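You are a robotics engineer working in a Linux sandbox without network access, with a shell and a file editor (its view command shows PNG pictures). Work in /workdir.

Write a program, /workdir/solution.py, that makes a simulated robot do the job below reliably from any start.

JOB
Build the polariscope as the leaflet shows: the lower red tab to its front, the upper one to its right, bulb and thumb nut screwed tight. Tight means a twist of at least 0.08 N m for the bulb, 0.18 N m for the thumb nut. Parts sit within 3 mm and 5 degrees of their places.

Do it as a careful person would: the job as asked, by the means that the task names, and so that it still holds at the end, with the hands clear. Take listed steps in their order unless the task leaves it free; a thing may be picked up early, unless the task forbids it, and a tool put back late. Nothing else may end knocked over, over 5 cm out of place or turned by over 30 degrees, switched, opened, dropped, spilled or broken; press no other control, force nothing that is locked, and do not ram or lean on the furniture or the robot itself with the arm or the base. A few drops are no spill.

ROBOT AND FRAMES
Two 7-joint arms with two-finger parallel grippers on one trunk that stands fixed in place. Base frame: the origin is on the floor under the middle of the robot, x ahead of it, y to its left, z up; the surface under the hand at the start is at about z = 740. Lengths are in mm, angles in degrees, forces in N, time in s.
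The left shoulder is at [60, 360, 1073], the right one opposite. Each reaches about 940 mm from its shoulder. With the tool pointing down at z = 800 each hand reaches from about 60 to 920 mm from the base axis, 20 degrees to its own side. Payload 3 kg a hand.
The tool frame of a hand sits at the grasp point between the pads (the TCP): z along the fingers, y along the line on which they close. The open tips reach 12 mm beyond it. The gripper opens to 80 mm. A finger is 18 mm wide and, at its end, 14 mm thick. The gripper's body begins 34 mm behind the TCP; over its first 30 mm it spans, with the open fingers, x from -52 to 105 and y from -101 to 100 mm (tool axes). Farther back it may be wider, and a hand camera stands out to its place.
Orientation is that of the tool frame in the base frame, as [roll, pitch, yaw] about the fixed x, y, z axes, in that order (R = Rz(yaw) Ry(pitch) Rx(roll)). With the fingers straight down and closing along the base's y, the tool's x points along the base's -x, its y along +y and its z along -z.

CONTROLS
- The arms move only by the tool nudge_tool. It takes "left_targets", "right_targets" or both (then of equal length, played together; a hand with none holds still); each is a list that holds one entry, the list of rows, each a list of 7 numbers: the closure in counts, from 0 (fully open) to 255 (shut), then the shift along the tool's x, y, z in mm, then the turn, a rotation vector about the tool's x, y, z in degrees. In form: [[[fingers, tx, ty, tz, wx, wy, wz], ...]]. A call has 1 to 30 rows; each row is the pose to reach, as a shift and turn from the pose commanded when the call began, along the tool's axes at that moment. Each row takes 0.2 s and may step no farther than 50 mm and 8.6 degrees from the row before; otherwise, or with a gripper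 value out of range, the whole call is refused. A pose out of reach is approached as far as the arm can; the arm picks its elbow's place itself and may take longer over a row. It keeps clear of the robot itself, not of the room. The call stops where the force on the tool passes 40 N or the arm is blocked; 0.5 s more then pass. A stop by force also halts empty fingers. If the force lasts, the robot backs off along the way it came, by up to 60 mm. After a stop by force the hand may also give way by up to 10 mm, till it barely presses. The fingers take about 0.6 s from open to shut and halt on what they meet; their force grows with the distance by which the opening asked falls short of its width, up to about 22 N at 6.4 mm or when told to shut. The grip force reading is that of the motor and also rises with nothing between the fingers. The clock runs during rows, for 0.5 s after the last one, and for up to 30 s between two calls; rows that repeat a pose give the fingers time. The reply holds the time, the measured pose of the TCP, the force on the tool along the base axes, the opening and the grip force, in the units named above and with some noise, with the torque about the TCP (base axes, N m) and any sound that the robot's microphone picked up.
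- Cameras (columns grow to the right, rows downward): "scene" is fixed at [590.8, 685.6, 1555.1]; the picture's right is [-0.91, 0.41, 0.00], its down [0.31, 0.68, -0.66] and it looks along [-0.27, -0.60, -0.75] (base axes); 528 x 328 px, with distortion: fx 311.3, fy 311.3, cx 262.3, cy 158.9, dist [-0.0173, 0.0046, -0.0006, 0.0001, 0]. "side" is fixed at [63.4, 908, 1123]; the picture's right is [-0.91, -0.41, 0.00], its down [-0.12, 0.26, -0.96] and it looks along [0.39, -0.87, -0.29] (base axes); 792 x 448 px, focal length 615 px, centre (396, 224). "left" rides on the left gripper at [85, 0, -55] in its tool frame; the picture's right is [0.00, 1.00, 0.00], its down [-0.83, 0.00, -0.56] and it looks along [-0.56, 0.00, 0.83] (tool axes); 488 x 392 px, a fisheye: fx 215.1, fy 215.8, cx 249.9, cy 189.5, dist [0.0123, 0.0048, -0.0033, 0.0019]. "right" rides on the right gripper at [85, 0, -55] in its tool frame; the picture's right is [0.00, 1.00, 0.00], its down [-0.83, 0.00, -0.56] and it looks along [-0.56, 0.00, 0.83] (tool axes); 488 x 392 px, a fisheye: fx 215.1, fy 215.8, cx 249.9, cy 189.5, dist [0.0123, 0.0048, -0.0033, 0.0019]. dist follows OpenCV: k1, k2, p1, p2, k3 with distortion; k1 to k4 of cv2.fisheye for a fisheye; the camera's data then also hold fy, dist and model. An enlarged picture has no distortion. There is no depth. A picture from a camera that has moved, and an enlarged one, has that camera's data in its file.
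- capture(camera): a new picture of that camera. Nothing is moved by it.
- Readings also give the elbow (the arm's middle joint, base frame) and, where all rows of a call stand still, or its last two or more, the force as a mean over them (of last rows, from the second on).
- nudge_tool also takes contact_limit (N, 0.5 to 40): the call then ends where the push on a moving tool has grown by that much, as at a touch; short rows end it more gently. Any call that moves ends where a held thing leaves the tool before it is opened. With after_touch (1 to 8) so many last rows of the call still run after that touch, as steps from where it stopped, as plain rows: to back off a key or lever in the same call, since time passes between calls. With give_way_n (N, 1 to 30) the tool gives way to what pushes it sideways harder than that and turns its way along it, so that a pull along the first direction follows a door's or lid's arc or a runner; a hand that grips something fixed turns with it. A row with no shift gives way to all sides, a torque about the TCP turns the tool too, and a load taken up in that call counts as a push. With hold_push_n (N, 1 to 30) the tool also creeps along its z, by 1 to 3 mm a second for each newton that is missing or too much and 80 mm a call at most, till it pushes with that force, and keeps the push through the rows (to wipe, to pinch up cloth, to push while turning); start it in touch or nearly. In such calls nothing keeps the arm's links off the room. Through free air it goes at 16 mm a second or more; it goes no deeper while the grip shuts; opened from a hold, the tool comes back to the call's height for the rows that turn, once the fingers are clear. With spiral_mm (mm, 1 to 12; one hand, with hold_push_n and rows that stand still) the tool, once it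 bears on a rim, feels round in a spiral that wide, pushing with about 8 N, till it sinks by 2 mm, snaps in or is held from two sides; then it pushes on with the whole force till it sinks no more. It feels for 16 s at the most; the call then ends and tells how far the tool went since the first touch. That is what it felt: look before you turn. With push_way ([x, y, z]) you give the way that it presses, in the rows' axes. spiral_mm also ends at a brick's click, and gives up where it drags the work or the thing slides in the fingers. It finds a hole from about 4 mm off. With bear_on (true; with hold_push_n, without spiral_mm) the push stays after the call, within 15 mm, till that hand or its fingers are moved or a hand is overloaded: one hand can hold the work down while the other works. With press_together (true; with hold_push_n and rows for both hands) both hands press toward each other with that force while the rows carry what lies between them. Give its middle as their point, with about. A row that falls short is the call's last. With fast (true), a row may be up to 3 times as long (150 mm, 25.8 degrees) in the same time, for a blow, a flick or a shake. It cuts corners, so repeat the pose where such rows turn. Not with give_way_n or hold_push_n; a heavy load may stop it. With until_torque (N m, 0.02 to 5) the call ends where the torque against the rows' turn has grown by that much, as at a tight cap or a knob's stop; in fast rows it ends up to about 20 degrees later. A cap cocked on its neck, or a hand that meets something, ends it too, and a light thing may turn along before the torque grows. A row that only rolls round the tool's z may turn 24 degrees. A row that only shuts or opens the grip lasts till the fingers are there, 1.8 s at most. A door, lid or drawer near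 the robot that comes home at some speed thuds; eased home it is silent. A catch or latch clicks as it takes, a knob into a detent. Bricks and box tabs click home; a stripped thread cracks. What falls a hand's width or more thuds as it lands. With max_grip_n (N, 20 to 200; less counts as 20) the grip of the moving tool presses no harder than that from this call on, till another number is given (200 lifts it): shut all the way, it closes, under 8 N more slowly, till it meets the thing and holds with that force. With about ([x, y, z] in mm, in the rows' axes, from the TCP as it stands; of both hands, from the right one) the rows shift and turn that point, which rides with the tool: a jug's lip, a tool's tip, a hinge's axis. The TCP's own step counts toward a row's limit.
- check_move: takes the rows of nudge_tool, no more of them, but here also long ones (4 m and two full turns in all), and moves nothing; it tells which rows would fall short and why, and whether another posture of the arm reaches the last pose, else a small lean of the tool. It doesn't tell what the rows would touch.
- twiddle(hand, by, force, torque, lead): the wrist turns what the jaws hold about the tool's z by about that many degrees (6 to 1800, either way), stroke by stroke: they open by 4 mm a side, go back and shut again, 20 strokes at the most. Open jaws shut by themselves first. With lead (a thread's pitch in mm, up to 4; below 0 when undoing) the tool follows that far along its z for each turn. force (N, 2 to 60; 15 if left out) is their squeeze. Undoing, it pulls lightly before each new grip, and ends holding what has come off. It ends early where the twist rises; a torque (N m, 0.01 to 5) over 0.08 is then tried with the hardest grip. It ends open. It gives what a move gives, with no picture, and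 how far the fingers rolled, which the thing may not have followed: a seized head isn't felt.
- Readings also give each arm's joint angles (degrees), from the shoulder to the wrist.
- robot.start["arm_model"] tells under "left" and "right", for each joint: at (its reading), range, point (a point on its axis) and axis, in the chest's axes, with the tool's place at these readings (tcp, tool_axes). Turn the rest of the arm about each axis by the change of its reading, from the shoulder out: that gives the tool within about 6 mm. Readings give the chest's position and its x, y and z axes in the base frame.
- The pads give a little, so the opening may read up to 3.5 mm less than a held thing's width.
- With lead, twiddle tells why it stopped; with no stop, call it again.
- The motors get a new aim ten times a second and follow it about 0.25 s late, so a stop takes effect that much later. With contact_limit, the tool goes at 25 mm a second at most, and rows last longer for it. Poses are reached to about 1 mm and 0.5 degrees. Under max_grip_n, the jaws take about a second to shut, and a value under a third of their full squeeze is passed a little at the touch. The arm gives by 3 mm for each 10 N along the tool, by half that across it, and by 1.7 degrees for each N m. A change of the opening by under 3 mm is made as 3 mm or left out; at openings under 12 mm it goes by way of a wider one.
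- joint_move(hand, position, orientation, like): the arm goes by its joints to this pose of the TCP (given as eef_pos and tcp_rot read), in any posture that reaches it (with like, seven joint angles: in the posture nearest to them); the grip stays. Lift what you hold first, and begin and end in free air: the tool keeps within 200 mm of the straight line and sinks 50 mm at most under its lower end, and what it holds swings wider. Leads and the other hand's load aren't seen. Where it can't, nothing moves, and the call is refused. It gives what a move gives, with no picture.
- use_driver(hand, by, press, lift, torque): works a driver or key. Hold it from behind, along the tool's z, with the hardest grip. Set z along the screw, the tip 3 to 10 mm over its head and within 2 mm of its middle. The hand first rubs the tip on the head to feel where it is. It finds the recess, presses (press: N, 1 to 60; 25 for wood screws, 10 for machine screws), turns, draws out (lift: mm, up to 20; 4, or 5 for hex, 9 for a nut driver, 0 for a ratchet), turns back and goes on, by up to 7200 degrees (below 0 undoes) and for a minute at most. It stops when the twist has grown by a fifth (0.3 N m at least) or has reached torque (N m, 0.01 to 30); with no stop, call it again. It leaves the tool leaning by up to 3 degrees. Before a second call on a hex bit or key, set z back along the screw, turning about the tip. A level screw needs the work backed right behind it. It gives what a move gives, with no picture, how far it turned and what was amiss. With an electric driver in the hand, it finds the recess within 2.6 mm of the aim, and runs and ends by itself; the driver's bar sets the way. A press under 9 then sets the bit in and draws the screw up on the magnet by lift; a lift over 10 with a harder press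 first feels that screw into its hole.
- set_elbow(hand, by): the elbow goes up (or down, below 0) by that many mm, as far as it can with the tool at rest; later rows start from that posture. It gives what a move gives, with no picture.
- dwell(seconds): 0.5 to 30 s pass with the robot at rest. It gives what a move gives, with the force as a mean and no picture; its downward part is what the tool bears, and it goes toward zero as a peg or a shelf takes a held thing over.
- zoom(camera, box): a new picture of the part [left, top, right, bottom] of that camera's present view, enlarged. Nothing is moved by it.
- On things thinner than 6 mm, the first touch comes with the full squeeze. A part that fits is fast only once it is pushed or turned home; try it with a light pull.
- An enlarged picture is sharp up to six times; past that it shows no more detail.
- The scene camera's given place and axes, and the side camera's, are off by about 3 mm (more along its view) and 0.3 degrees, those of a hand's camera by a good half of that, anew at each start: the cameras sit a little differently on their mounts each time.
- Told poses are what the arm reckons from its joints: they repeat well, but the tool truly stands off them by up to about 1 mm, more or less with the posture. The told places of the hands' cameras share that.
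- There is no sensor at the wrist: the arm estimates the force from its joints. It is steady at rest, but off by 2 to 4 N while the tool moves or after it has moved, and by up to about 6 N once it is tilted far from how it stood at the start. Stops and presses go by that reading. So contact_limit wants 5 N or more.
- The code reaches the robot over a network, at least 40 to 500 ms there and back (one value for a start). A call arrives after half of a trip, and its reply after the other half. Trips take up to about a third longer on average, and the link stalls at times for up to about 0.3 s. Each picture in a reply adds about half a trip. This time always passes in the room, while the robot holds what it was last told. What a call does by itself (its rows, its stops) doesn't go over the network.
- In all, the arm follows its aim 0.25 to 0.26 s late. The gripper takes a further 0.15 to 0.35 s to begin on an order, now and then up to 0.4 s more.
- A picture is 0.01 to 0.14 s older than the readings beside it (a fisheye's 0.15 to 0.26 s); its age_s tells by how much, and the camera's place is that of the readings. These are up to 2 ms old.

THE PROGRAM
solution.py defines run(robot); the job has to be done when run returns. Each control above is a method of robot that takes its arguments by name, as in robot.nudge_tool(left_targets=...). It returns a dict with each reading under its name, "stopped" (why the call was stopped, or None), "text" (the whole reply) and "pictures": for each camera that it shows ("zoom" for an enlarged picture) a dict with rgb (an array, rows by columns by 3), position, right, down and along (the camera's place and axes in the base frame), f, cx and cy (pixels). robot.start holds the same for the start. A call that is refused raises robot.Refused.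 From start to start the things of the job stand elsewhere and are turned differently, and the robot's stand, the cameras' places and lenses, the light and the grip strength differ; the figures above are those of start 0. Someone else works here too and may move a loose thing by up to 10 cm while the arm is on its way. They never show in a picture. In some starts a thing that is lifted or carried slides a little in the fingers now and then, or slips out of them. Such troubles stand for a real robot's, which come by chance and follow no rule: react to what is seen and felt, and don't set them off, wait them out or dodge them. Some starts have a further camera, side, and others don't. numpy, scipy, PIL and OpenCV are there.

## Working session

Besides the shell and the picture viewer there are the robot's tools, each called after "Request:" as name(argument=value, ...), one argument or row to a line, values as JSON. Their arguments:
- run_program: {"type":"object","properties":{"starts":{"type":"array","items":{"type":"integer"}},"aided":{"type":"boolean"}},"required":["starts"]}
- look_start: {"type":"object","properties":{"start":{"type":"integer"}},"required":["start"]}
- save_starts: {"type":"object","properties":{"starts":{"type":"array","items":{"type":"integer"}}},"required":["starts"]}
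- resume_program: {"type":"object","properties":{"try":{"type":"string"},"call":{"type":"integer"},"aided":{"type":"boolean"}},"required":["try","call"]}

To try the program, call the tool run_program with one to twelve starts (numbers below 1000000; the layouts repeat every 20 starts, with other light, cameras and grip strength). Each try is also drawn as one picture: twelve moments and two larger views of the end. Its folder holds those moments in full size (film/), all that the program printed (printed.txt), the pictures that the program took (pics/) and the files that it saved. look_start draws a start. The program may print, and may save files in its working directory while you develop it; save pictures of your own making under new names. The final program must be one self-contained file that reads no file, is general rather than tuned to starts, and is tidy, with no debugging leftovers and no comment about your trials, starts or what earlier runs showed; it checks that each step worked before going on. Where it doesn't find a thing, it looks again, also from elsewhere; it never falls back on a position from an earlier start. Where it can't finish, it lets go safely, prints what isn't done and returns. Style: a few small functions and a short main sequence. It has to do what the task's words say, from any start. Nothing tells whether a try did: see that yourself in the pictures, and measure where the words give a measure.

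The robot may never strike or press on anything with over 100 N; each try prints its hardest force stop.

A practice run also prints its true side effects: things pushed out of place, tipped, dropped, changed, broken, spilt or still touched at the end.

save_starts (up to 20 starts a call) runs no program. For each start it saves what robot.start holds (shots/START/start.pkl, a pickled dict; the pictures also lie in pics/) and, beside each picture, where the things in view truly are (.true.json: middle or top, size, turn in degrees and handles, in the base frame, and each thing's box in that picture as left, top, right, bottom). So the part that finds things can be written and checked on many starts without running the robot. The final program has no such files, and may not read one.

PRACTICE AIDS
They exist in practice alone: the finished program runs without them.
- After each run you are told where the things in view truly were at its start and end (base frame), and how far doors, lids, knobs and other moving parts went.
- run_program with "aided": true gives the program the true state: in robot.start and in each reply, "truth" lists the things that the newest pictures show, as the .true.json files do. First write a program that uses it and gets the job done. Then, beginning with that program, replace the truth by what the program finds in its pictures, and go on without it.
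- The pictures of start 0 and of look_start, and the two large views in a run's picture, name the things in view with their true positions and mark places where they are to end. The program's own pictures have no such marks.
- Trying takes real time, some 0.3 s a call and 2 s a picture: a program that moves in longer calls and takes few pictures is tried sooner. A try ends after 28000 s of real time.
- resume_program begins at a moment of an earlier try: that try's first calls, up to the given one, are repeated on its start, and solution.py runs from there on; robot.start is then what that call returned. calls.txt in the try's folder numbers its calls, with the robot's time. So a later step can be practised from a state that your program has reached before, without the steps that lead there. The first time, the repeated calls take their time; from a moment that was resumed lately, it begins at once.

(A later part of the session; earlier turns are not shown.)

```bash
cd /workdir; cat src/c_vision.py src/d_hand.py
```

```text
# ---------------------------------------------------------------- seeing

def unblocked(eye, points, blockers):
    """Which of the points show from `eye` past these shapes, each given with its pose."""
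    rays = points[:, None] + unit(eye - points)[:, None] * np.geomspace(0.6, 140, 56)[:, None]
    seen = np.ones(len(points), bool)
    for shape, pose in blockers:
        seen[seen] = ~shape.contains(apply(np.linalg.inv(pose), rays[seen])).any(1)
    return seen


class View:
    """A picture without distortion, the pose of its camera and what may block the sight."""

    def __init__(self, picture, camera, blockers=()):
        self.rgb, self.camera, self.blockers = picture['rgb'], camera, list(blockers)
        self.focal, self.centre = picture['f'], np.array([picture['cx'], picture['cy']])
        self.size = np.array(self.rgb.shape[1::-1])
        self.tones = cv2.GaussianBlur(16 * np.sqrt(self.rgb.astype(np.float32) + 8), (0, 0), 0.8)
        dx, dy = (cv2.Sobel(self.tones, -1, *order) / 8 for order in ((1, 0), (0, 1)))
        xx, xy, yy = (dx * dx).sum(-1), (dx * dy).sum(-1), (dy * dy).sum(-1)
        self.grain = cv2.GaussianBlur(np.dstack([xx - yy, 2 * xy]) / (xx + yy + 16)[..., None], (0, 0), 1.2)

    def project(self, points):
        local = (points - self.camera[:3, 3]) @ self.camera[:3, :3]
        return self.centre + self.focal * local[..., :2] / np.maximum(local[..., 2:], 1)

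    def shows(self, pixels, border=4):
        return ((pixels > border) & (pixels < self.size - 1 - border)).all(-1)

    def pick(self, image, points):
        """The values of an image of this view at these points; 0 outside the picture."""
        pixels = self.project(points)
        cells = np.clip(np.rint(pixels), 0, self.size - 1).astype(np.int32)
        values = image[cells[..., 1], cells[..., 0]]
        values[~self.shows(pixels, 0)] = 0
        return values

    def visible_edges(self, shape, pose):
        """Those edge points of the shape that show, and their normals in the picture."""
        edges = shape.edges(between(pose, self.camera)[:3, 3])
        points = apply(pose, edges[:, :3])
        pixels = self.project(points)
        normals = unit(self.project(apply(pose, edges[:, :3] + 0.1 * edges[:, 3:])) - pixels)[:, ::-1] * (1, -1)
        seen = self.shows(pixels) & unblocked(self.camera[:3, 3], points, [(shape, pose)] + self.blockers)
        return edges[seen, :3], normals[seen]

    def nearest_edges(self, pixels, normals, reach):
        """How far along each normal the picture has an edge, and how strong that is."""
        steps = np.arange(-reach - 1, reach + 1.01, 0.5)
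        across = pixels[:, None] + steps[:, None] * normals[:, None]
        sideways = (normals[:, ::-1] * (1, -1))[:, None]
        profile = np.mean([cv2.remap(self.tones, (across + k * sideways).astype(np.float32), None, cv2.INTER_LINEAR,
                                     borderMode=cv2.BORDER_REPLICATE) for k in (-2, -1, 0, 1, 2)], 0)
        slope = np.linalg.norm(profile[:, 2:] - profile[:, :-2], axis=-1)
        before, here, after = slope[:, :-2], slope[:, 1:-1], slope[:, 2:]
        merit = np.minimum(here, 20) * np.exp(-1.4 * (steps[2:-2] / reach) ** 2) * (here >= np.maximum(before, after))
        best = np.arange(len(pixels)), merit.argmax(1)
        shift = 0.25 * (before - after)[best] / np.minimum((before - 2 * here + after)[best], -1e-6)
        return steps[2:-2][best[1]] + np.clip(shift, -0.25, 0.25), here[best] * (merit[best] > 0)


def displaced(pivot, changes):
    """Motions by each change (a shift and a turn) in the frame of `pivot`."""
    motions = np.tile(np.eye(4), (len(changes), 1, 1))
    motions[:, :3, :3] = Rotation.from_rotvec(np.radians(changes[:, 3:])).as_matrix()
    motions[:, :3, 3] = changes[:, :3]
    return pivot @ motions @ np.linalg.inv(pivot)


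def placed(poses, points):
    return points @ poses[:, :3, :3].transpose(0, 2, 1) + poses[:, None, :3, 3]


def likely_changes(views, shape, pose, pivot, spread, count=3):
    """Of many random changes to the pose, a few distinct ones that lay its edges along the pictures'."""
    edges = [view.visible_edges(shape, pose) for view in views]
    draws = np.random.default_rng(0).normal(size=(2500, 6)) * np.linspace(0, 1.5, 2500)[:, None] ** 0.5
    poses = displaced(pivot, draws * spread) @ pose
    merit = np.zeros(len(draws))
    for view, (points, normals) in zip(views, edges):
        points, normals = points[::2], normals[::2]
        doubled = np.c_[normals[:, 0] ** 2 - normals[:, 1] ** 2, 2 * normals[:, 0] * normals[:, 1]]
        merit += (view.pick(view.grain, placed(poses, points)) * doubled).sum((1, 2))
    probes = views[0].project(placed(poses, shape.skin[::len(shape.skin) // 12 + 1]))
    chosen = []
    for _ in range(count):
        best = merit.argmax()
        chosen.append(draws[best] * spread)
        merit[np.linalg.norm(probes - probes[best], axis=-1).mean(1) < 3] = -np.inf
    return chosen


def refine(views, shape, pose, pivot, spread, change):
    """Least squares on the edges. Gives the change to the pose and the share of edges found."""
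    support, stiffness = 0.0, 2 / spread ** 2
    for reach in (5, 4, 3, 2, 2):
        poses = displaced(pivot, change + np.vstack([np.zeros(6), 0.01 * np.eye(6)])) @ pose
        if reach in (5, 3):
            edges = [view.visible_edges(shape, poses[0]) for view in views]
        rows = []
        for view, (points, normals) in zip(views, edges):
            if len(points):
                pixels = view.project(placed(poses, points))
                slopes = 100 * ((pixels[1:] - pixels[0]) * normals).sum(-1).T
                rows.append(np.c_[slopes, np.transpose(view.nearest_edges(pixels[0], normals, reach))])
        if sum(map(len, rows)) < 20:
            return change, 0.0
        rows = np.vstack(rows)
        slopes, gaps, strength = rows[:, :6], rows[:, 6], rows[:, 7]
        step = np.zeros(6)
        for _ in range(4):
            miss = gaps - slopes @ step
            weight = (strength > 2.5) * np.minimum(strength, 15) / 15 / (1 + (miss / (0.25 * reach)) ** 2)
            step = np.linalg.solve(slopes.T @ (slopes * weight[:, None]) + np.diag(stiffness),
                                   slopes.T @ (weight * gaps) - stiffness * change)
        change = change + step
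        support = np.mean(np.clip((strength - 1.5) / 3, 0, 1) * np.exp(-0.5 * ((gaps - slopes @ step) / 0.8) ** 2))
    return change, support


def fit(views, shape, pose, spread, pivot=None):
    """The pose near `pose` at which the shape's edges match the pictures, and how well they do.
    `spread` is the doubt in shift and turn along the axes of `pivot`."""
    pivot = frame(pose[:3, 3]) if pivot is None else pivot
    spread = np.maximum(spread, 0.01)
    tries = [refine(views, shape, pose, pivot, spread, change)
             for change in likely_changes(views, shape, pose, pivot, spread)]
    change, support = max(tries, key=lambda t: t[1] - 0.002 * np.sum((t[0] / spread) ** 2))
    return displaced(pivot, change[None])[0] @ pose, support


def fit_freely(views, shape, pose):
    """The same for a shape that may lean any way."""
    for scale in (1, 0.6, 0.3):
        pose, support = fit(views, shape, pose, np.full(6, 4 * scale), frame(apply(pose, shape.skin.mean(0))))
    return pose, support


COLOURS = {  # least and most brightness, redness and blueness, as log ratios to the table's
    'table': ((-0.8, -0.08, -0.06), (0.35, 0.10, 0.07)), 'dark': ((-3.0, 0.05, 0.05), (-0.05, 0.26, 0.25)),
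    'pale': ((-0.2, 0.10, 0.02), (1.0, 0.27, 0.22)), 'glass': ((-0.6, -0.02, 0.045), (0.3, 0.13, 0.20)),
    'red': ((-2.0, 0.45, -0.15), (0.5, 3.0, 0.25)), 'teal': ((-1.5, -2.0, 0.03), (0.4, -0.08, 0.30)),
    'wood': ((-0.9, 0.24, -0.30), (0.3, 0.60, 0.0)), 'yellow': ((-1.0, 0.12, -3.0), (1.0, 0.55, -0.2)),
    'grey': ((-3.0, 0.07, 0.03), (1.0, 0.27, 0.25)), 'white': ((-0.15, 0.13, 0.02), (1.0, 0.27, 0.16))}


def colour_maps(rgb):
    """For each colour, where the picture has it. The green table serves as the white card."""
    image = cv2.GaussianBlur(rgb.astype(np.float32), (0, 0), 0.7) + 10
    red, green, blue = image.transpose(2, 0, 1)
    table = (green > 1.08 * red) & (green > 1.04 * blue) & (red > 0.65 * green)
    red, green, blue = np.log(image / np.median(image[table], 0)).transpose(2, 0, 1)
    tint = np.dstack([green, red - green, blue - green])
    maps = {name: cv2.GaussianBlur(cv2.inRange(tint, *limits).astype(np.float32) / 255, (0, 0), 1.0)
            for name, limits in COLOURS.items()}
    return {**maps, 'ground': np.minimum(maps['table'] + maps['wood'] + maps['dark'] / 2, 1)}


def likeness(view, shape, poses, ground):
    """For each pose, how well the shape's marks show their colours, with `ground` in place of the table's."""
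    rating = view.shows(view.project(poses[:, :3, 3])).astype(float)
    for colour, points in shape.marks.items():
        live, image = rating > 0.15, view.colours[ground if colour == 'table' else colour]
        rating[live] *= view.pick(image, placed(poses[live], points)).mean(1)
        rating[~live] = 0
    return rating ** (1 / len(shape.marks))


def stances(spots):
    """Upright poses from rows of x, y, z and yaw."""
    return displaced(np.eye(4), np.c_[spots[:, :3], np.zeros((len(spots), 2)), spots[:, 3]])


def table_top(views):
    """The extent of the table top, and the points on it that something hides from one of the views, or rings round."""
    xs, ys = np.arange(180, 1000, 6.0), np.arange(-750, 750, 6.0)
    spots = lattice(xs, ys, [TABLE])
    bare = np.array([view.pick(view.colours['table'], spots + 5 * UP) > 0.6 for view in views])
    shown = np.array([view.shows(view.project(spots)) for view in views])
    covered = binary_closing((shown & ~bare).any(0).reshape(len(xs), len(ys)), iterations=4).ravel()
    patches = label(binary_opening(bare.any(0).reshape(len(xs), len(ys)), iterations=2))[0].ravel()
    extent = Delaunay(spots[patches == np.bincount(patches[patches > 0]).argmax(), :2][::7])
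    return extent, spots[covered & (extent.find_simplex(spots[:, :2]) >= 0)]


def sightings(views, shape, spots, room=None):
    """Where over these spots the shape may be: a few poses, each with a rating up to 2.
    It is sought on the table or, given a room, leaning or lying on the things in that."""
    def rate(rows):
        poses = room.resting(shape, rows) if room else stances(rows) @ shape.lie
        each = np.array([likeness(view, shape, poses, 'ground' if room else 'table') for view in views])
        second, best = np.sort(each, 0)[-2:]
        return best - (0.5 if room else 0.1) * (best - second), poses, each

    yaws = np.arange(0, shape.period or 1, 20.0)
    rows = np.c_[np.repeat(spots, len(yaws), 0), np.tile(yaws, len(spots))]
    around = lattice([-4, -2, 0, 2, 4], [-4, -2, 0, 2, 4], [0], np.arange(-12, 13, 3) if shape.period else [0])
    merit, found = rate(rows)[0], []
    for _ in range(5):
        best = rows[merit.argmax()]
        merit[np.linalg.norm(rows[:, :2] - best[:2], axis=1) < 15] = -1
        for _ in range(3):
            best = best + around[rate(best + around)[0].argmax()]
        (rating,), (pose,), each = rate(best[None])
        clearest, support = [views[i] for i in np.argsort(-each[:, 0])], 0.6
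        if room:
            pose, support = fit_freely(clearest[:3], shape, raised(pose, -3))
        elif shape is not LEAFLET:
            pose, support = fit(clearest[:1], shape, pose, (2, 2, 0, 0, 0, 4 * bool(shape.period)), frame(best[:3]))
        found.append((pose, rating + support))
    return found


# ---------------------------------------------------------------- one arm

SHOULDER = {'left': np.array([60.0, 360.0, 1073.0]), 'right': np.array([60.0, -360.0, 1073.0])}
SIGN = {'left': 1, 'right': -1}
UPPER_ARM, FOREARM, FOREARM_KINK, WRIST_HEIGHT, WRIST_OFFSET = 326.6, 392.8, 12.1, 207.0, 88.0


class Posture:
    """How an arm stands, elbow up, with its tool at a pose."""

    def __init__(self, side, pose):
        axis = pose[:3, 2]
        flange = pose[:3, 3] - WRIST_HEIGHT * axis - SHOULDER[side]
        outward = unit(flange * (1, 1, 0))
        for _ in range(5):
            wrist = flange - WRIST_OFFSET * outward
            self.stretch, level = np.linalg.norm(wrist), unit(wrist * (1, 1, 0))
            inner = (self.stretch ** 2 + FOREARM ** 2 - UPPER_ARM ** 2) / (2 * self.stretch * FOREARM)
            pitch = np.arcsin(wrist[2] / self.stretch) - np.arccos(np.clip(inner, -1, 1)) - np.radians(FOREARM_KINK)
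            forearm, across = np.cos(pitch) * level + np.sin(pitch) * UP, np.cross(UP, level)
            hinge = unit(np.cross(forearm, axis))
            if hinge @ across < 0 and angle(forearm, axis) < 50:
                hinge = -hinge
            outward = np.cross(axis, hinge)
        self.twist = angle(hinge, across)
        self.bend = np.degrees(np.arctan2(forearm @ outward, forearm @ axis))
        roll = SIGN[side] * bearing([-pose[:3, 0] @ outward, -pose[:3, 0] @ hinge])
        self.roll = wrap(roll + 45) - 45
        self.heading = bearing(level) + SIGN[side] * self.roll
        self.links = SHOULDER[side] + np.array([flange, wrist] + [wrist - k * forearm for k in (60, 120, 180)])

    def slack(self):
        """How far the posture is from the arm's limits; below 0 it is out of reach."""
        return min((708 - self.stretch) / 50, (self.stretch - 225) / 100, (self.bend + 22) / 40,
                   (65 - self.twist) / 50, (153 - abs(self.roll + 45)) / 25, 1)


def swing(side, start, end):
    """Poses from one to the other, turning the way round that the wrist allows."""
    about_up = Posture(side, end).heading - Posture(side, start).heading
    rest = turn_of(between(upright(yaw=about_up) @ start, end))
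    count = int(max(np.linalg.norm(end[:3, 3] - start[:3, 3]) / 35, (abs(about_up) + np.linalg.norm(rest)) / 7.5)) + 1
    poses = [upright(yaw=t * about_up) @ start @ frame(turn=t * rest) for t in np.linspace(0, 1, count + 1)]
    for pose, position in zip(poses, np.linspace(start[:3, 3], end[:3, 3], count + 1)):
        pose[:3, 3] = position
    return poses


def straight(start, end, step):
    change = between(start, end)
    shift, turn = change[:3, 3], turn_of(change)
    count = int(max(np.linalg.norm(shift) / step, np.linalg.norm(turn) / 7.5)) + 1
    return [start @ frame(t * shift, t * turn) for t in np.linspace(0, 1, count + 1)[1:]]


class Hand:
    def __init__(self, robot, side):
        self.robot, self.side, self.reply = robot, side, robot.start
        self.lens = robot.start['pictures'][side]
        axes = np.transpose([self.lens[key] for key in ('right', 'down', 'along')])
        self.mount = between(self.pose, frame(self.lens['position'], np.degrees(Rotation.from_matrix(axes).as_rotvec())))
        self.gap = 80.0       # the opening asked for
        self.part = None      # what the fingers hold
        self.hold = None      # that part's pose in the tool frame

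    def reading(self, name):
        return self.reply[f'{self.side}_{name}']

    @property
    def pose(self):
        turn = Rotation.from_euler('xyz', self.reading('tcp_rot'), degrees=True).as_rotvec()
        return frame(self.reading('eef_pos'), np.degrees(turn))

    def bodies(self, pose):
        """The fingers and what they hold, each a shape with its pose, for a tool at `pose`."""
        return [(fingers(self.reading('opening')), pose)] + ([(self.part.shape, pose @ self.hold)] if self.part else [])

    def cloud(self):
        """Points that cover the hand and its load, in the tool frame."""
        return np.vstack([PALM.skin] + [apply(pose, shape.skin) for shape, pose in self.bodies(np.eye(4))])

    def send(self, shifts, gaps=None, **options):
        """One call, each row a pose relative to the present one. Gives why it stopped, if it did."""
        rows = [[float(x) for x in (255 * (1 - gap / 80), *shift[:3, 3], *turn_of(shift))]
                for shift, gap in zip(shifts, gaps or [self.gap] * len(shifts))]
        self.reply = self.robot.nudge_tool(**{self.side + '_targets': [rows]}, **options)
        if self.part and ('left the tool' in str(self.reply['stopped']) or self.reading('opening') < 3):
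            self.part.trail = list(np.linspace(self.part.pose, self.pose @ self.hold, 4))
            self.part.pose, self.part = None, None
            raise Lost('it slipped out of the fingers')
        return self.reply['stopped']

    def follow(self, poses, settle=2):
        for i in range(0, len(poses), 21):
            batch = straight(self.pose, poses[i], 45) + poses[i + 1:i + 21]
            stopped = self.send([between(self.pose, pose) for pose in batch + batch[-1:] * settle])
            if stopped or np.linalg.norm(self.pose[:3, 3] - batch[-1][:3, 3]) > 8:
                raise Trouble(f'the {self.side} arm did not get there ({stopped or "out of reach"})')

    def move(self, pose, step=20.0, settle=2):
        self.follow(straight(self.pose, pose, step), settle)

    def feel(self, pose, limit=8.0, step=3.0):
        """Moves till the pose or a touch, and leaves no push on what it met. Tells whether the touch stopped it."""
        start = self.pose
        step = max(step, np.linalg.norm(pose[:3, 3] - start[:3, 3]) / 25)
        stopped = self.send([between(start, p) for p in straight(start, pose, step) + [pose]], contact_limit=limit)
        if not stopped and self.pose[2, 3] > pose[2, 3] + 1:
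            self.send([between(pose, raised(pose, self.pose[2, 3] - pose[2, 3]))] * 2)
        return bool(stopped)

    def rest(self, rows=2, **options):
        return self.send([np.eye(4)] * rows, **options)

    def set_gap(self, gap):
        self.gap = min(gap, 80.0)
        self.rest()
        return self.reading('opening')

    def spin(self, by, lead):
        """One quick stroke along a thread: shuts, turns, opens and turns back."""
        turns = np.linspace(0, by, int(by / 22) + 2)
        forth = [frame((0, 0, lead * turn / 360), (0, 0, turn)) for turn in turns]
        back = [frame(forth[-1][:3, 3], (0, 0, turn)) for turn in turns[::-1]]
        return self.send(forth + back, [0] * len(forth) + [self.gap] * len(back))

    def tighten(self, by, lead, torque):
        """Turns slowly along a thread till the twist has grown by `torque`. Gives how far it turned."""
        start, turns = self.pose, np.linspace(0, by, int(by / 7) + 2)[1:]
        self.send([frame((0, 0, lead * turn / 360), (0, 0, turn)) for turn in turns], until_torque=torque)
        return turn_of(between(start, self.pose))[2]

    def elbow_aside(self):
        """How far the elbow has swung from over the line between shoulder and wrist."""
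        level = unit((Posture(self.side, self.pose).links[1] - SHOULDER[self.side]) * (1, 1, 0))
        return abs(np.cross(UP, level) @ (self.reading('elbow') - SHOULDER[self.side]))

    def raise_elbow(self):
        if self.elbow_aside() > 60:
            self.reply = self.robot.set_elbow(hand=self.side, by=250)

    def unwind(self):
        """In free air: brings the joints back to their plain posture when they have wandered from it."""
        like, posture = list(self.reading('joint angles')), Posture(self.side, self.pose)
        if self.elbow_aside() > 90 or abs(like[2]) > 50:
            like[0] = -SIGN[self.side] * bearing(posture.links[1] - SHOULDER[self.side])
            like[2], like[4], like[6] = 0, 0, posture.roll
            with suppress(self.robot.Refused):
                self.reply = self.robot.joint_move(hand=self.side, position=list(self.reading('eef_pos')),
                                                   orientation=list(self.reading('tcp_rot')),
                                                   like=[float(q) for q in like])

    def zoom(self, box, blockers=()):
        picture = self.robot.zoom(camera=self.side, box=[float(x) for x in box])['pictures']['zoom']
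        return View(picture, self.pose @ self.mount, blockers)

    def look(self, points, margin=6.0, blockers=()):
        """An enlarged picture that holds these points."""
        local = apply(np.linalg.inv(self.pose @ self.mount), points)
        off_axis = np.arctan2(np.linalg.norm(local[:, :2], axis=1), local[:, 2])
        pixels = unit(local[:, :2]) * (self.lens['f'] * off_axis)[:, None] + (self.lens['cx'], self.lens['cy'])
        size = np.array(self.lens['rgb'].shape[1::-1])
        scale = self.lens['f'] / np.linalg.norm(local.mean(0))
        half = np.clip(max(np.ptp(pixels, axis=0).max() / 2 + margin * scale, 45 * scale), 40, 160)
        middle = np.clip((pixels.min(0) + pixels.max(0)) / 2, half, size - half)
        return self.zoom([*(middle - half), *(middle + half)], blockers)

    def calibrate(self):
        """Finds where the camera truly sits, from where it sees the finger pads."""
        pads = Pads(self.set_gap(40))
        view = self.look(apply(self.pose, pads.skin), margin=7)
        seen, support = fit([view], pads, self.pose, (2, 2, 2.5, 0, 0, 0.15), self.pose)
        if support > 0.6:
            self.mount = between(seen, view.camera)
        return support > 0.6
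```

```bash
cd /workdir; cat src/e_bench.py
```

```text
# ---------------------------------------------------------------- the bench

class Room:
    """The heights of things over the bench, widened by several margins."""
    CELL, CORNER, CELLS = 2.0, np.array([0.0, -900.0]), (600, 900)
    MARGINS, LINK = (2, 4, 8, 14, 22), 60

    def __init__(self, things):
        heights = np.full(self.CELLS, TABLE - 2, np.float32)
        for thing in things:
            points = apply(thing.pose, thing.shape.skin)
            np.maximum.at(heights, self.cells(points), points[:, 2])
        self.heights = {margin: cv2.dilate(heights, cv2.getStructuringElement(cv2.MORPH_ELLIPSE, (margin + 1,) * 2))
                        for margin in (*self.MARGINS, self.LINK)}
        self.costs = {}

    def cells(self, points):
        cells = np.rint((points[:, :2] - self.CORNER) / self.CELL)
        return tuple(np.clip(cells, 0, np.array(self.CELLS) - 1).astype(int).T)

    def headroom(self, points, margin):
        return (points[:, 2] - self.heights[margin][self.cells(points)]).min()

    def clearance(self, points):
        """The widest margin that these points keep to their sides; 0 where they would touch."""
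        cells = self.cells(points)
        return max([0] + [m for m in self.MARGINS if (points[:, 2] >= self.heights[m][cells]).all()])

    def resting(self, shape, rows):
        """The poses in which a shape would rest on the low things under it, from rows of x, y, z and yaw."""
        body = apply(shape.lie, shape.skin)
        sole = body[body[:, 2] < 5]
        points = placed(stances(rows), sole[::len(sole) // 40 + 1])
        under = np.clip(self.heights[2][self.cells(points.reshape(-1, 3))], TABLE, TABLE + 34).reshape(len(rows), -1)
        leans = np.vstack([np.zeros(3)] + [circle(degrees, 0) for degrees in (7, 14, 21, 29, 38)])
        slopes = np.tan(np.radians(np.linalg.norm(leans, axis=1)))[:, None] * unit(np.cross(UP, leans))
        arms = points - rows[:, None, :3]
        heights = np.array([(under - arms @ slope).max(1) for slope in slopes])
        leaning = displaced(np.eye(4), np.c_[rows[:, :2], heights.min(0), leans[heights.argmin(0)]])
        return leaning @ stances(rows * (0, 0, 0, 1)) @ shape.lie

    def link_room(self, posture):
        return self.headroom(posture.links - 55 * UP, self.LINK)

    def cost(self, side, pose, gap):
        """How awkward it is to bring the open hand straight down to a pose; infinite where it can't be done."""
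        key = (side, gap, *np.rint(pose[:3] * (20, 20, 20, 1) + 0.2).flat)
        if key not in self.costs:
            self.costs[key] = np.inf
            clearance = self.clearance(apply(pose, hand_cloud(gap)))
            if clearance and SIGN[side] * pose[1, 3] > -230:
                postures = [Posture(side, raised(pose, by)) for by in (0, 70, max(960 - pose[2, 3], 90))]
                slack = min(posture.slack() for posture in postures)
                if slack > 0 and self.link_room(postures[0]) > 0:
                    self.costs[key] = (16 / clearance + 3 * (1 - slack) ** 2 + tilt_of(pose) / 25
                                       + abs(postures[0].roll) / 300 + min(SIGN[side] * pose[1, 3], 0) ** 2 / 20000
                                       + 12 * abs(pose[2, 1]))
        return self.costs[key]


@lru_cache
def hand_cloud(gap):
    return np.vstack([fingers(gap).skin, PALM.skin])


class Thing:
    def __init__(self, name, shape, pose=None):
        self.name, self.shape, self.pose = name, shape, pose
        self.home = np.zeros(3)   # where its foot belongs, in the frame of the polariscope's base
        self.fixed = False        # True once its place is certain not to change
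        self.misses = []          # poses at which a close look did not find it
        self.trail = []           # poses along the way on which it slipped out of the fingers

    def is_astray(self):
        """Whether it is a part that may have come to lie any way."""
        return self.shape not in (BASE, LEAFLET, RACK) and bool(self.misses or self.trail)

    def level(self):
        self.pose = upright((*self.pose[:2, 3], TABLE + self.home[2]), bearing(self.pose[:3, 0]))


class Bench:
    """The two hands, and all that is known of the things on the bench."""

    def __init__(self, robot):
        self.robot = robot
        self.hands = [Hand(robot, side) for side in ('left', 'right')]
        self.base, self.leaflet, self.rack = Thing('base', BASE), Thing('leaflet', LEAFLET), Thing('rack', RACK)
        self.things = [self.base, self.leaflet, self.rack]
        self.surveys, self.working, self.top = 0, None, None
        self.drawn = np.zeros(3)   # how far the rack has been drawn aside

    def others(self, *things):
        held = [hand.part for hand in self.hands]
        return [t for t in self.things if t.pose is not None and t not in things and t not in held]

    def in_rack(self):
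        return [t for t in self.others(self.rack)
                if t.pose[2, 2] > 0.9 and RACK.contains(between(self.rack.pose, t.pose)[None, :3, 3] - 3 * UP)[0]]

    def neighbours(self, thing, point):
        """The shapes and poses of what may stand between a camera and a point of a thing."""
        return [(t.shape, t.pose) for t in self.others(thing, self.leaflet)
                if np.linalg.norm(t.pose[:2, 3] - point[:2]) < 150]

    def free_places(self, room, shape, upward):
        """Places well inside the table top with room for a shape whose axis points up by so much."""
        lie = LYING[shape].lie if shape in LYING and abs(upward) < 0.7 else shape.flip if upward < 0 else shape.lie
        spots = [spot for spot in lattice(range(300, 621, 40), range(-420, 421, 60), [TABLE])
                 if (self.top.find_simplex((spot + circle(90, 0))[:, :2]) >= 0).all()]
        places = stances(np.array([(*spot, yaw) for spot in spots for yaw in range(0, 360, 45)])) @ lie
        return [place for place in places if room.clearance(apply(raised(place, 1), shape.skin[::9])) > 14]

    def travel(self, hand, goal, gap=None, least=0.0):
        """Up, across and down to a pose, clear of everything. A load is raised only where it has to be."""
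        room = Room(self.others())
        cloud = np.vstack([hand.cloud(), fingers(gap or hand.reading('opening')).skin])[::3]
        across = swing(hand.side, hand.pose, goal)
        spare = [min(room.headroom(apply(pose, cloud), 14), room.link_room(Posture(hand.side, pose))) for pose in across]
        needed = [pose[2, 3] - room_left + (25 if hand.part else 15) for pose, room_left in zip(across, spare)]
        foresight, least = 3 if hand.part else len(across), max(least, min(hand.pose[2, 3], goal[2, 3]))
        across = [raised(pose, max(max(*needed[:i + foresight], least) - pose[2, 3], 0)) for i, pose in enumerate(across)]
        if gap and across[0][2, 3] > hand.pose[2, 3] + 1:
            hand.move(across[0], 35, settle=0)
        hand.gap = gap or hand.gap
        corners = [hand.pose, *across, goal]
        hand.follow([pose for start, end in zip(corners, corners[1:]) for pose in straight(start, end, 40)], settle=3)
        hand.raise_elbow()

    def vantage(self, hand, thing, points, pose):
        """A clear place over a tool pose from which the camera sees most of these points of a thing."""
        room, cloud, near = Room(self.others()), hand.cloud()[::3], self.neighbours(thing, points[0])
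        ahead = unit(np.cross(pose[:3, 1], UP))
        options = []
        for forward, sideways in lattice([30, 0, 60], [0, -45, 45]):
            option = frame(forward * ahead + sideways * pose[:3, 1]) @ pose
            option = raised(option, max(25 if hand.part else 55, 26 - room.headroom(apply(option, cloud), 14)))
            seen = unblocked((option @ hand.mount)[:3, 3], points, near + hand.bodies(option)).mean()
            detour = option[2, 3] - pose[2, 3] + abs(sideways) + abs(forward - 30)
            options.append((seen - detour / 400 - 2 * (Posture(hand.side, option).slack() < 0), option))
        return max(options, key=first)[1]

    def view(self, hand, thing, points, margin=8.0):
        """An enlarged picture of these points of a thing, from where the hand is."""
        own = hand.bodies(hand.pose)[:1 if thing is hand.part else 2]
        return hand.look(points, margin, own + self.neighbours(thing, points[0]))

    def park(self, hand, gap=None):
        goal = tool((400, SIGN[hand.side] * 450, 1040), 0, 20)
        if np.linalg.norm(hand.pose[:3, 3] - goal[:3, 3]) > 20:
            self.travel(hand, goal, gap)
        hand.unwind()

    def use(self, hand):
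        """Takes the other hand out of this one's way."""
        self.working = hand
        for other in self.hands:
            if other is not hand:
                self.park(other)
        return hand

    def overview(self):
        """Pictures of the whole bench from above, each time from other places."""
        x, ys = [(580, (130, 380)), (540, (40, 280)), (600, (200, 440))][self.surveys % 3]
        self.surveys += 1
        views = []
        for hand in self.hands:
            self.use(hand)
            cx, cy = hand.lens['cx'], hand.lens['cy']
            for y in ys:
                self.travel(hand, tool((x, SIGN[hand.side] * y, 1060), 0, 20), 80, least=1040)
                views.append(hand.zoom([cx - 150, max(cy - 172, 0), cx + 150, max(cy - 172, 0) + 300]))
                views[-1].colours = colour_maps(views[-1].rgb)
        return views

    def survey(self):
        """Finds anew all things that are not fixed. One that does not show keeps its last known place."""
        views = self.overview()
        self.top, spots = table_top(views)
        found = [thing for thing in self.things if thing.fixed]
        for thing in sorted(self.things, key=lambda thing: PLAINEST_FIRST.index(thing.shape)):
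            if not thing.fixed:
                options = self.guesses(views, thing, spots, found)
                if thing.is_astray():
                    options += self.odd_guesses(views, thing, spots)
                rating, pose = max([(rating - self.doubt(thing, pose), pose) for pose, rating in options],
                                   key=first, default=(0, None))
                if rating > 1.12:
                    thing.pose = pose
                    found.append(thing)

    def doubt(self, thing, pose):
        """What speaks against a place: a close look that found nothing there, or its distance from the robot."""
        misses = sum(np.linalg.norm((pose - miss)[:3, 3]) < 25 and angle(pose[:3, 2], miss[:3, 2]) < 15
                     for miss in thing.misses)
        return 0.3 * misses + max(np.linalg.norm(pose[:2, 3]) - 750, 0) / 600 * (thing is not self.leaflet)

    def guesses(self, views, thing, spots, found):
        """Poses that a thing may have, on the table top away from what is found or in the rack's empty holes."""
        shape, room = thing.shape, Room(found)
        free = spots[room.heights[2][room.cells(spots)] < TABLE + 5]
        options = [] if shape in RACK_HOLES else sightings(views, shape, free)
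        if shape in LYING:
            unlikely = 0.2 * (shape is not BULB)
            options += [(pose, rating - unlikely) for pose, rating in sightings(views, LYING[shape], free)]
        if self.rack in found:
            holes = [self.rack.pose @ frame((0, y, 6)) for y in RACK_HOLES.get(shape, ())]
            options += [standing(views, shape, hole, 1.5) for hole in holes if room.headroom(apply(hole, [30 * UP]), 8) > 0]
        return options

    def odd_guesses(self, views, part, spots):
        """Poses that a part may have after a fall: resting on other things, or standing where it came down."""
        room = Room(self.others(part, self.leaflet))
        near = spots[room.heights[Room.LINK if part.shape is COLUMN else 22][room.cells(spots)] > TABLE]
        ways = [part.shape] * (part.shape not in RACK_HOLES) + [LYING.get(part.shape)]
        options = [option for way in ways if way for option in sightings(views, way, near, room)]
        if part.shape in (ROD, COLUMN):
            options += [standing(views, part.shape, upright((*pose[:2, 3], TABLE), bearing(pose[:3, 0])), 25)
                        for pose in part.trail]
        return [(pose, rating - 0.15) for pose, rating in options]


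def standing(views, shape, pose, spread):
    """The best match for a shape that stands near a pose, and its rating."""
    near = sorted(views, key=lambda view: abs(view.camera[1, 3] - pose[1, 3]))[:3]
    pose, support = fit(near, shape, pose, (spread, spread, 0, 0, 0, 0.5 * spread * bool(shape.period)))
    (colour, points), = shape.marks.items()
    return pose, support + max(view.pick(view.colours[colour], apply(pose, points)).mean() for view in near)
```

```bash
cd /workdir; sed -n 1,280p src/f_job.py
```

```text
# ---------------------------------------------------------------- the parts

TILTS = (0, -15, 15, 30)


class Grip:
    """A tool pose in a thing's own frame, the thing's width there and the opening to come with."""

    def __init__(self, shape, pose):
        x, y, z = apply(np.linalg.inv(pose), shape.skin).T
        between_pads = (np.abs(x) < 9) & (np.abs(y) < 36) & (np.abs(z - 2.5) < 7.5)
        self.pose, self.width = pose, 2 * np.abs(y[between_pads]).max()
        self.gap, self.failures = min(round(self.width) + 15, 80), 0


def grips(shape, height, tilts=(0, -15, 15), headings=range(0, 360, 15), at=(0, 0), lie=np.eye(4)):
    """Grips on a shape that lies as `lie` says, with the finger tips clear of what it rests on."""
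    lowest = {tilt: 1.5 + 12 * np.cos(np.radians(tilt)) + 9 * np.sin(np.radians(abs(tilt))) for tilt in tilts}
    return [Grip(shape, between(lie, tool((*at, max(height, lowest[tilt])), heading, tilt)))
            for tilt in tilts for heading in headings]


def lying_grips(shape, spots, tilts=TILTS, headings=(0, 180)):
    """Grips on a lying shape at these distances from its foot."""
    lie = LYING[shape].lie
    return [grip for z in spots for grip in grips(shape, lie[2, 3] + 4, tilts, headings, (lie[0, 3] + z, 0), lie)]


class Part(Thing):
    """`seat` is its place in the frame of `parent` and `yaw` its turn against the base. It dips into that
    place by `entry`. A threaded part then goes on by `thread` = (depth, lead, torque to tighten it with)."""

    def __init__(self, name, shape, holds, parent, seat, entry=5.5, yaw=0, thread=None):
        super().__init__(name, shape)
        self.grips, self.parent, self.seat, self.entry, self.yaw, self.thread = holds, parent, seat, entry, yaw, thread
        self.home, self.strokes = parent.home + seat, []

    def place(self, base, turn=0):
        """Where it comes to rest when put in, turned about its axis by `turn`."""
        foot = apply(self.parent.pose, self.seat) + UP * (self.thread[0] if self.thread else 0)
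        return upright(foot, bearing(base.pose[:3, 0]) + self.yaw + turn)

    def is_lying(self):
        return abs(self.pose[2, 2]) < 0.7 and self.shape in LYING

    def any_grips(self):
        """All grips on it, also those with which it can't be put in."""
        return BY_SIDE[self.shape] if self.is_lying() else self.grips + ARM_BY_RING * (self.shape is ARM)

    def is_ring(self):
        return self.shape in (HOUSING, DIFFUSER, FILTER, STAGE, MAGNIFIER)


def leaflet_steps(base):
    """The parts in the order in which the leaflet adds them."""
    by_wall = grips(STAGE, 15)
    beside_tab = [grip for grip in by_wall if abs(grip.pose[0, 1]) < 0.72]
    bulb = Part('bulb', BULB, grips(BULB, 40, (0, -10, 10, -20, 20)), base, (*LAMP_AXIS, 35), 4.6,
                thread=(8.4, 2.82, 0.17))
    housing = Part('lamp housing', HOUSING, grips(HOUSING, 44), base, (*LAMP_AXIS, 34))
    diffuser = Part('diffuser', DIFFUSER, by_wall, housing, (0, 0, 56))
    lower = Part('lower filter', FILTER, beside_tab, diffuser, (0, 0, 12), yaw=180)
    stage = Part('stage', STAGE, by_wall, lower, (0, 0, 12))
    rod = Part('rod', ROD, grips(ROD, 44, (-20, 20, -30, 30)) + grips(ROD, 62), base, (*ROD_HOLDER, 34), 16)
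    column = Part('column', COLUMN, grips(COLUMN, 157, headings=range(0, 360, 90)), base, (*COLUMN_SOCKET, 34), 36)
    arm = Part('filter arm', ARM, grips(ARM, 16, headings=(0, 180)) + grips(ARM, 25.5, [0], (90, 270)),
               column, (0, 0, 142), 32)
    nut = Part('thumb nut', NUT, grips(NUT, 15, (0, -15, 15)), arm, (0, 0, 26), 1.0, thread=(5.5, 1.0, 0.21))
    upper = Part('upper filter', FILTER, beside_tab, arm, (-70, 0, 12), yaw=-90)
    magnifier = Part('magnifier', MAGNIFIER, by_wall, upper, (0, 0, 12))
    return [bulb, housing, diffuser, lower, stage, rod, column, arm, nut, upper, magnifier]


BY_FOOT = {BULB: lying_grips(BULB, [8], (0, -15), [0]), ROD: lying_grips(ROD, [10], (0, -15), [0]),
           HOUSING: lying_grips(HOUSING, [10], (0, -15), [0]), COLUMN: lying_grips(COLUMN, (60, 80, 100), (0, -15), [0])}
BY_HEAD = {shape: Grip(shape, tool((0, 0, z), 180)) for shape, z in ((BULB, 40), (HOUSING, 44), (ROD, 62), (COLUMN, 157))}
BY_SIDE = {BULB: (lying_grips(BULB, [8]) + lying_grips(BULB, [26], headings=(90, 270))
                  + lying_grips(BULB, [35], headings=[end + turn for end in (0, 180) for turn in range(-30, 31, 15)])),
           HOUSING: lying_grips(HOUSING, [28]) + grips(HOUSING, 55, TILTS, (90, 270), (2.7, 0), LYING[HOUSING].lie),
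           ROD: lying_grips(ROD, (10, 23, 36)),
           COLUMN: lying_grips(COLUMN, (40, 60, 80, 100, 120))}
ARM_BY_RING = grips(ARM, 13.5, TILTS, (0, 20, 40, 140, 160, 180, 200, 220, 320, 340), (-70, 0))
ACROSS_RACK = [grip for y in (-85, -30, -15, 0, 15, 30, 85) for grip in grips(RACK, 17, TILTS, (90, 270), (0, y))]


# ---------------------------------------------------------------- taking and putting

def choose(room, hands, holds, start, ends=()):
    """The best hand and grip to take a thing from `start` and to bring it to one of `ends`:
    the cost, the hand, the grip and the index of the end."""
    options = []
    for hand in hands:
        for grip in holds:
            taking = room.cost(hand.side, start @ grip.pose, grip.gap)
            if taking < np.inf:
                costs = [room.cost(hand.side, end @ grip.pose, grip.gap) for end in ends] or [0]
                options.append((taking + min(costs) + 2 * grip.failures, hand, grip, int(np.argmin(costs))))
    return min(options, key=first, default=(np.inf, None, None, None))


def sight(bench, hand, thing, pose, spread, gap=None):
    """Looks at a thing from over a tool pose, and notes where it is."""
    points = apply(thing.pose, thing.shape.skin)
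    bench.travel(hand, bench.vantage(hand, thing, points[::20], pose), gap)
    view, was = bench.view(hand, thing, points, 10), thing.pose
    fits = [(*fit([view], thing.shape, was, spread), 0)]
    if thing.is_astray():
        over = was @ thing.shape.flip
        fits += [(*fit([view], thing.shape, over, spread), 0.03 * (was[2, 2] - over[2, 2]))]
        fits += [(*fit_freely([view], thing.shape, guess), 0.12 - 0.03 * guess[2, 2]) for guess in (was, over)]
    found, support, _ = max(fits, key=lambda option: option[1] - option[2])
    if support < 0.5:
        thing.misses.append(was)
        raise Lost(f'the {thing.name} is not where it was')
    thing.pose = found
    if found[:3, 2] @ was[:3, 2] < 0:
        raise Trouble('it lies the other way round')


def reach(hand, pose, grip):
    """Goes the last way to a grip on a thing at `pose`, ready to stop at a touch."""
    goal = pose @ grip.pose
    if hand.feel(goal) and np.linalg.norm(hand.pose[:3, 3] - goal[:3, 3]) > 1.5:
        grip.failures += 1
        raise Lost('the fingers met something on their way')


def close_on(hand, thing, grip):
    opening = hand.set_gap(0)
    if not grip.width - 9 < opening < grip.width + 2:
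        hand.set_gap(grip.gap)
        raise Lost(f'the fingers shut to {opening} mm on the {thing.name}')
    hand.part, hand.hold = thing, np.linalg.inv(grip.pose)


def take(bench, thing, holds, ends=()):
    """Looks at a thing and grips it. Gives the hand, and which of the poses `ends` suits that grip."""
    room = Room(bench.others(thing))
    cost, hand, grip, _ = choose(room, bench.hands, holds, thing.pose, ends)
    if cost < np.inf:
        yaw = 8 if thing.shape.period or thing.pose[2, 2] < 0.7 else 0
        sight(bench, bench.use(hand), thing, thing.pose @ grip.pose, (3, 3, 0.7, 0.2, 0.2, yaw), grip.gap)
        cost, hand, grip, end = choose(room, [hand], holds, thing.pose, ends)
    if cost == np.inf:
        raise Trouble(f'no hand has room to take the {thing.name}')
    bench.travel(hand, raised(thing.pose @ grip.pose, 35), grip.gap)
    reach(hand, thing.pose, grip)
    close_on(hand, thing, grip)
    return hand, end


def lift(hand):
    hand.move(raised(hand.pose, 25), 6, settle=0)


def let_go(hand):
    hand.part.pose, hand.part = hand.pose @ hand.hold, None
    hand.set_gap(hand.reading('opening') + 15)


def lower(bench, hand, place, entry):
    """Puts the held thing down at a place, feeling for its way in. Tells whether it got there."""
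    goal = place @ np.linalg.inv(hand.hold)
    bench.travel(hand, raised(goal, entry + 18))
    if not hand.feel(raised(goal, entry + 3), step=4):
        hand.feel(raised(goal, -3), step=2)
    for more in ({}, {'spiral_mm': 3}, {}):
        if entry and 1.5 < hand.pose[2, 3] - goal[2, 3] < entry + 3:
            hand.rest(6, hold_push_n=10, push_way=[float(x) for x in -UP @ hand.pose[:3, :3]], **more)
    return hand.pose[2, 3] < goal[2, 3] + 1.5


def easiest(room, hand, places, extra=lambda place: 0):
    """The one of these places at which the hand can best put down what it holds."""
    gap, grip = min(round(hand.reading('opening')) + 15, 80), np.linalg.inv(hand.hold)
    options = [(room.cost(hand.side, place @ grip, gap) + np.linalg.norm((place @ grip - hand.pose)[:2, 3]) / 250, place)
               for place in places]
    options = [option for option in sorted(options, key=first) if option[0] < np.inf]
    if not options:
        raise Trouble(f'there is no room to put the {hand.part.name} down')
    return min(options[::len(options) // 100 + 1], key=lambda option: option[0] + extra(option[1]))[1]


def put_away(bench, hand):
    """Stands the held part in its hole in the rack, or else puts it on the table, the way up that it is."""
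    shape, room, upward = hand.part.shape, Room(bench.others()), -hand.hold[2, 2]
    places, entry = bench.free_places(room, shape, upward), 0
    if shape in RACK_HOLES and upward > 0.7:
        in_hole = [bench.rack.pose @ upright((0, RACK_HOLES[shape][0], 6), turn) for turn in range(0, 360, 30)]
        with suppress(Trouble):
            places, entry = [easiest(room, hand, in_hole)], 15
    lower(bench, hand, easiest(room, hand, places), entry)
    let_go(hand)


# ---------------------------------------------------------------- parts that are hard to take

def rack_grips(bench, shift, gone=()):
    """The grips on the rack with which the hand stays clear while it draws the rack by `shift`."""
    room = Room(bench.others(bench.rack, *bench.in_rack(), *gone))
    poses = [frame(t * shift) @ bench.rack.pose for t in (0.5, 1)]
    return [grip for grip in ACROSS_RACK
            if all(room.clearance(apply(pose @ grip.pose, hand_cloud(grip.gap))) for pose in poses)]


def slide_rack(bench, shift):
    """Draws the rack over the table with what stands in it."""
    if shift.any():
        load = bench.in_rack()
        hand, _ = take(bench, bench.rack, rack_grips(bench, shift))
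        bench.drawn = bench.drawn + shift
        hand.move(frame(shift) @ hand.pose, 6)
        let_go(hand)
        for thing in load:
            thing.pose = frame(shift) @ thing.pose


def shifted(things, *shifts):
    return [Thing(thing.name, thing.shape, frame(shift) @ thing.pose) for thing in things for shift in shifts]


def clearing(bench, part):
    """What best makes room to take a part: a shift of the rack, and loose parts to be set aside before it."""
    def cost(plan):
        shift, gone = plan
        room = Room(bench.others(part, *load, *gone) + shifted(load, shift))
        total = choose(room, bench.hands, part.any_grips(), part.pose)[0] + np.linalg.norm(shift) / 100 + 2.5 * len(gone)
        if shift.any() and total < np.inf:
            room = Room(bench.others(bench.rack, *gone))
            total += choose(room, bench.hands, rack_grips(bench, shift, gone), bench.rack.pose)[0]
        return total

    def in_the_way(shift):
        track = Room(shifted([bench.rack], 0 * shift, shift / 2, shift))
        return [thing for thing in loose if track.clearance(apply(raised(thing.pose, 1), thing.shape.skin)) < 4]

    load, plans = [bench.rack] + bench.in_rack(), [(np.zeros(3), [])]
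    if part in load or cost(plans[0]) < 5:
        return plans[0]
    loose = [thing for thing in bench.others(part, *load) if not thing.fixed and isinstance(thing, Part)]
    plans += [(np.zeros(3), [thing]) for thing in loose if np.linalg.norm((thing.pose - part.pose)[:2, 3]) < 150]
    if np.linalg.norm((bench.rack.pose - part.pose)[:2, 3]) < 220:
        firm, body = Room(bench.others(*load, *loose)), apply(raised(bench.rack.pose, 1), RACK.skin[::3])
        for way in circle(1, 0, count=16):
            free = list(takewhile(lambda shift: firm.clearance(body + shift) >= 4, np.outer(range(20, 141, 10), way)))
            plans += [(shift, in_the_way(shift)) for shift in free[::-4]]
    return min(plans, key=cost)


def set_aside(bench, part, keep_free, holds=(), ends=()):
    """Moves a part to a free place, where it is easy to take by one of `holds` and to bring to one of `ends`."""
    room = Room(bench.others(part) + keep_free)
    places = bench.free_places(room, part.shape, part.pose[2, 2])
    hand, _ = take(bench, part, part.any_grips())
    place = easiest(room, hand, places, lambda place: choose(room, bench.hands, holds, place, ends)[0] if holds else 0)
    lift(hand)
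    lower(bench, hand, place, 0)
    let_go(hand)


def make_room(bench, part, holds, ends=()):
    """Where a part is hard to take by one of `holds`, gets it out and lays it down anew."""
    cost = choose(Room(bench.others(part)), bench.hands, holds, part.pose, ends)[0]
    if part in bench.in_rack() or cost < (8 if ends else 4):
        return
    shift, gone = clearing(bench, part)
    track = shifted([bench.rack] + bench.in_rack(), -bench.drawn, shift / 2, shift)
    for thing in gone:
        set_aside(bench, thing, track + shifted([part], *circle(60, 0, count=6)))
    slide_rack(bench, shift)
    set_aside(bench, part, track, holds, ends)
    slide_rack(bench, -bench.drawn)


def pass_over(bench, giver, grip):
    """Passes the held thing to the other hand, in the air over the bench. Gives that hand."""
    taker, thing = next(hand for hand in bench.hands if hand is not giver), giver.part
    if (giver.hold @ grip.pose)[2, 2] < -0.7:
```

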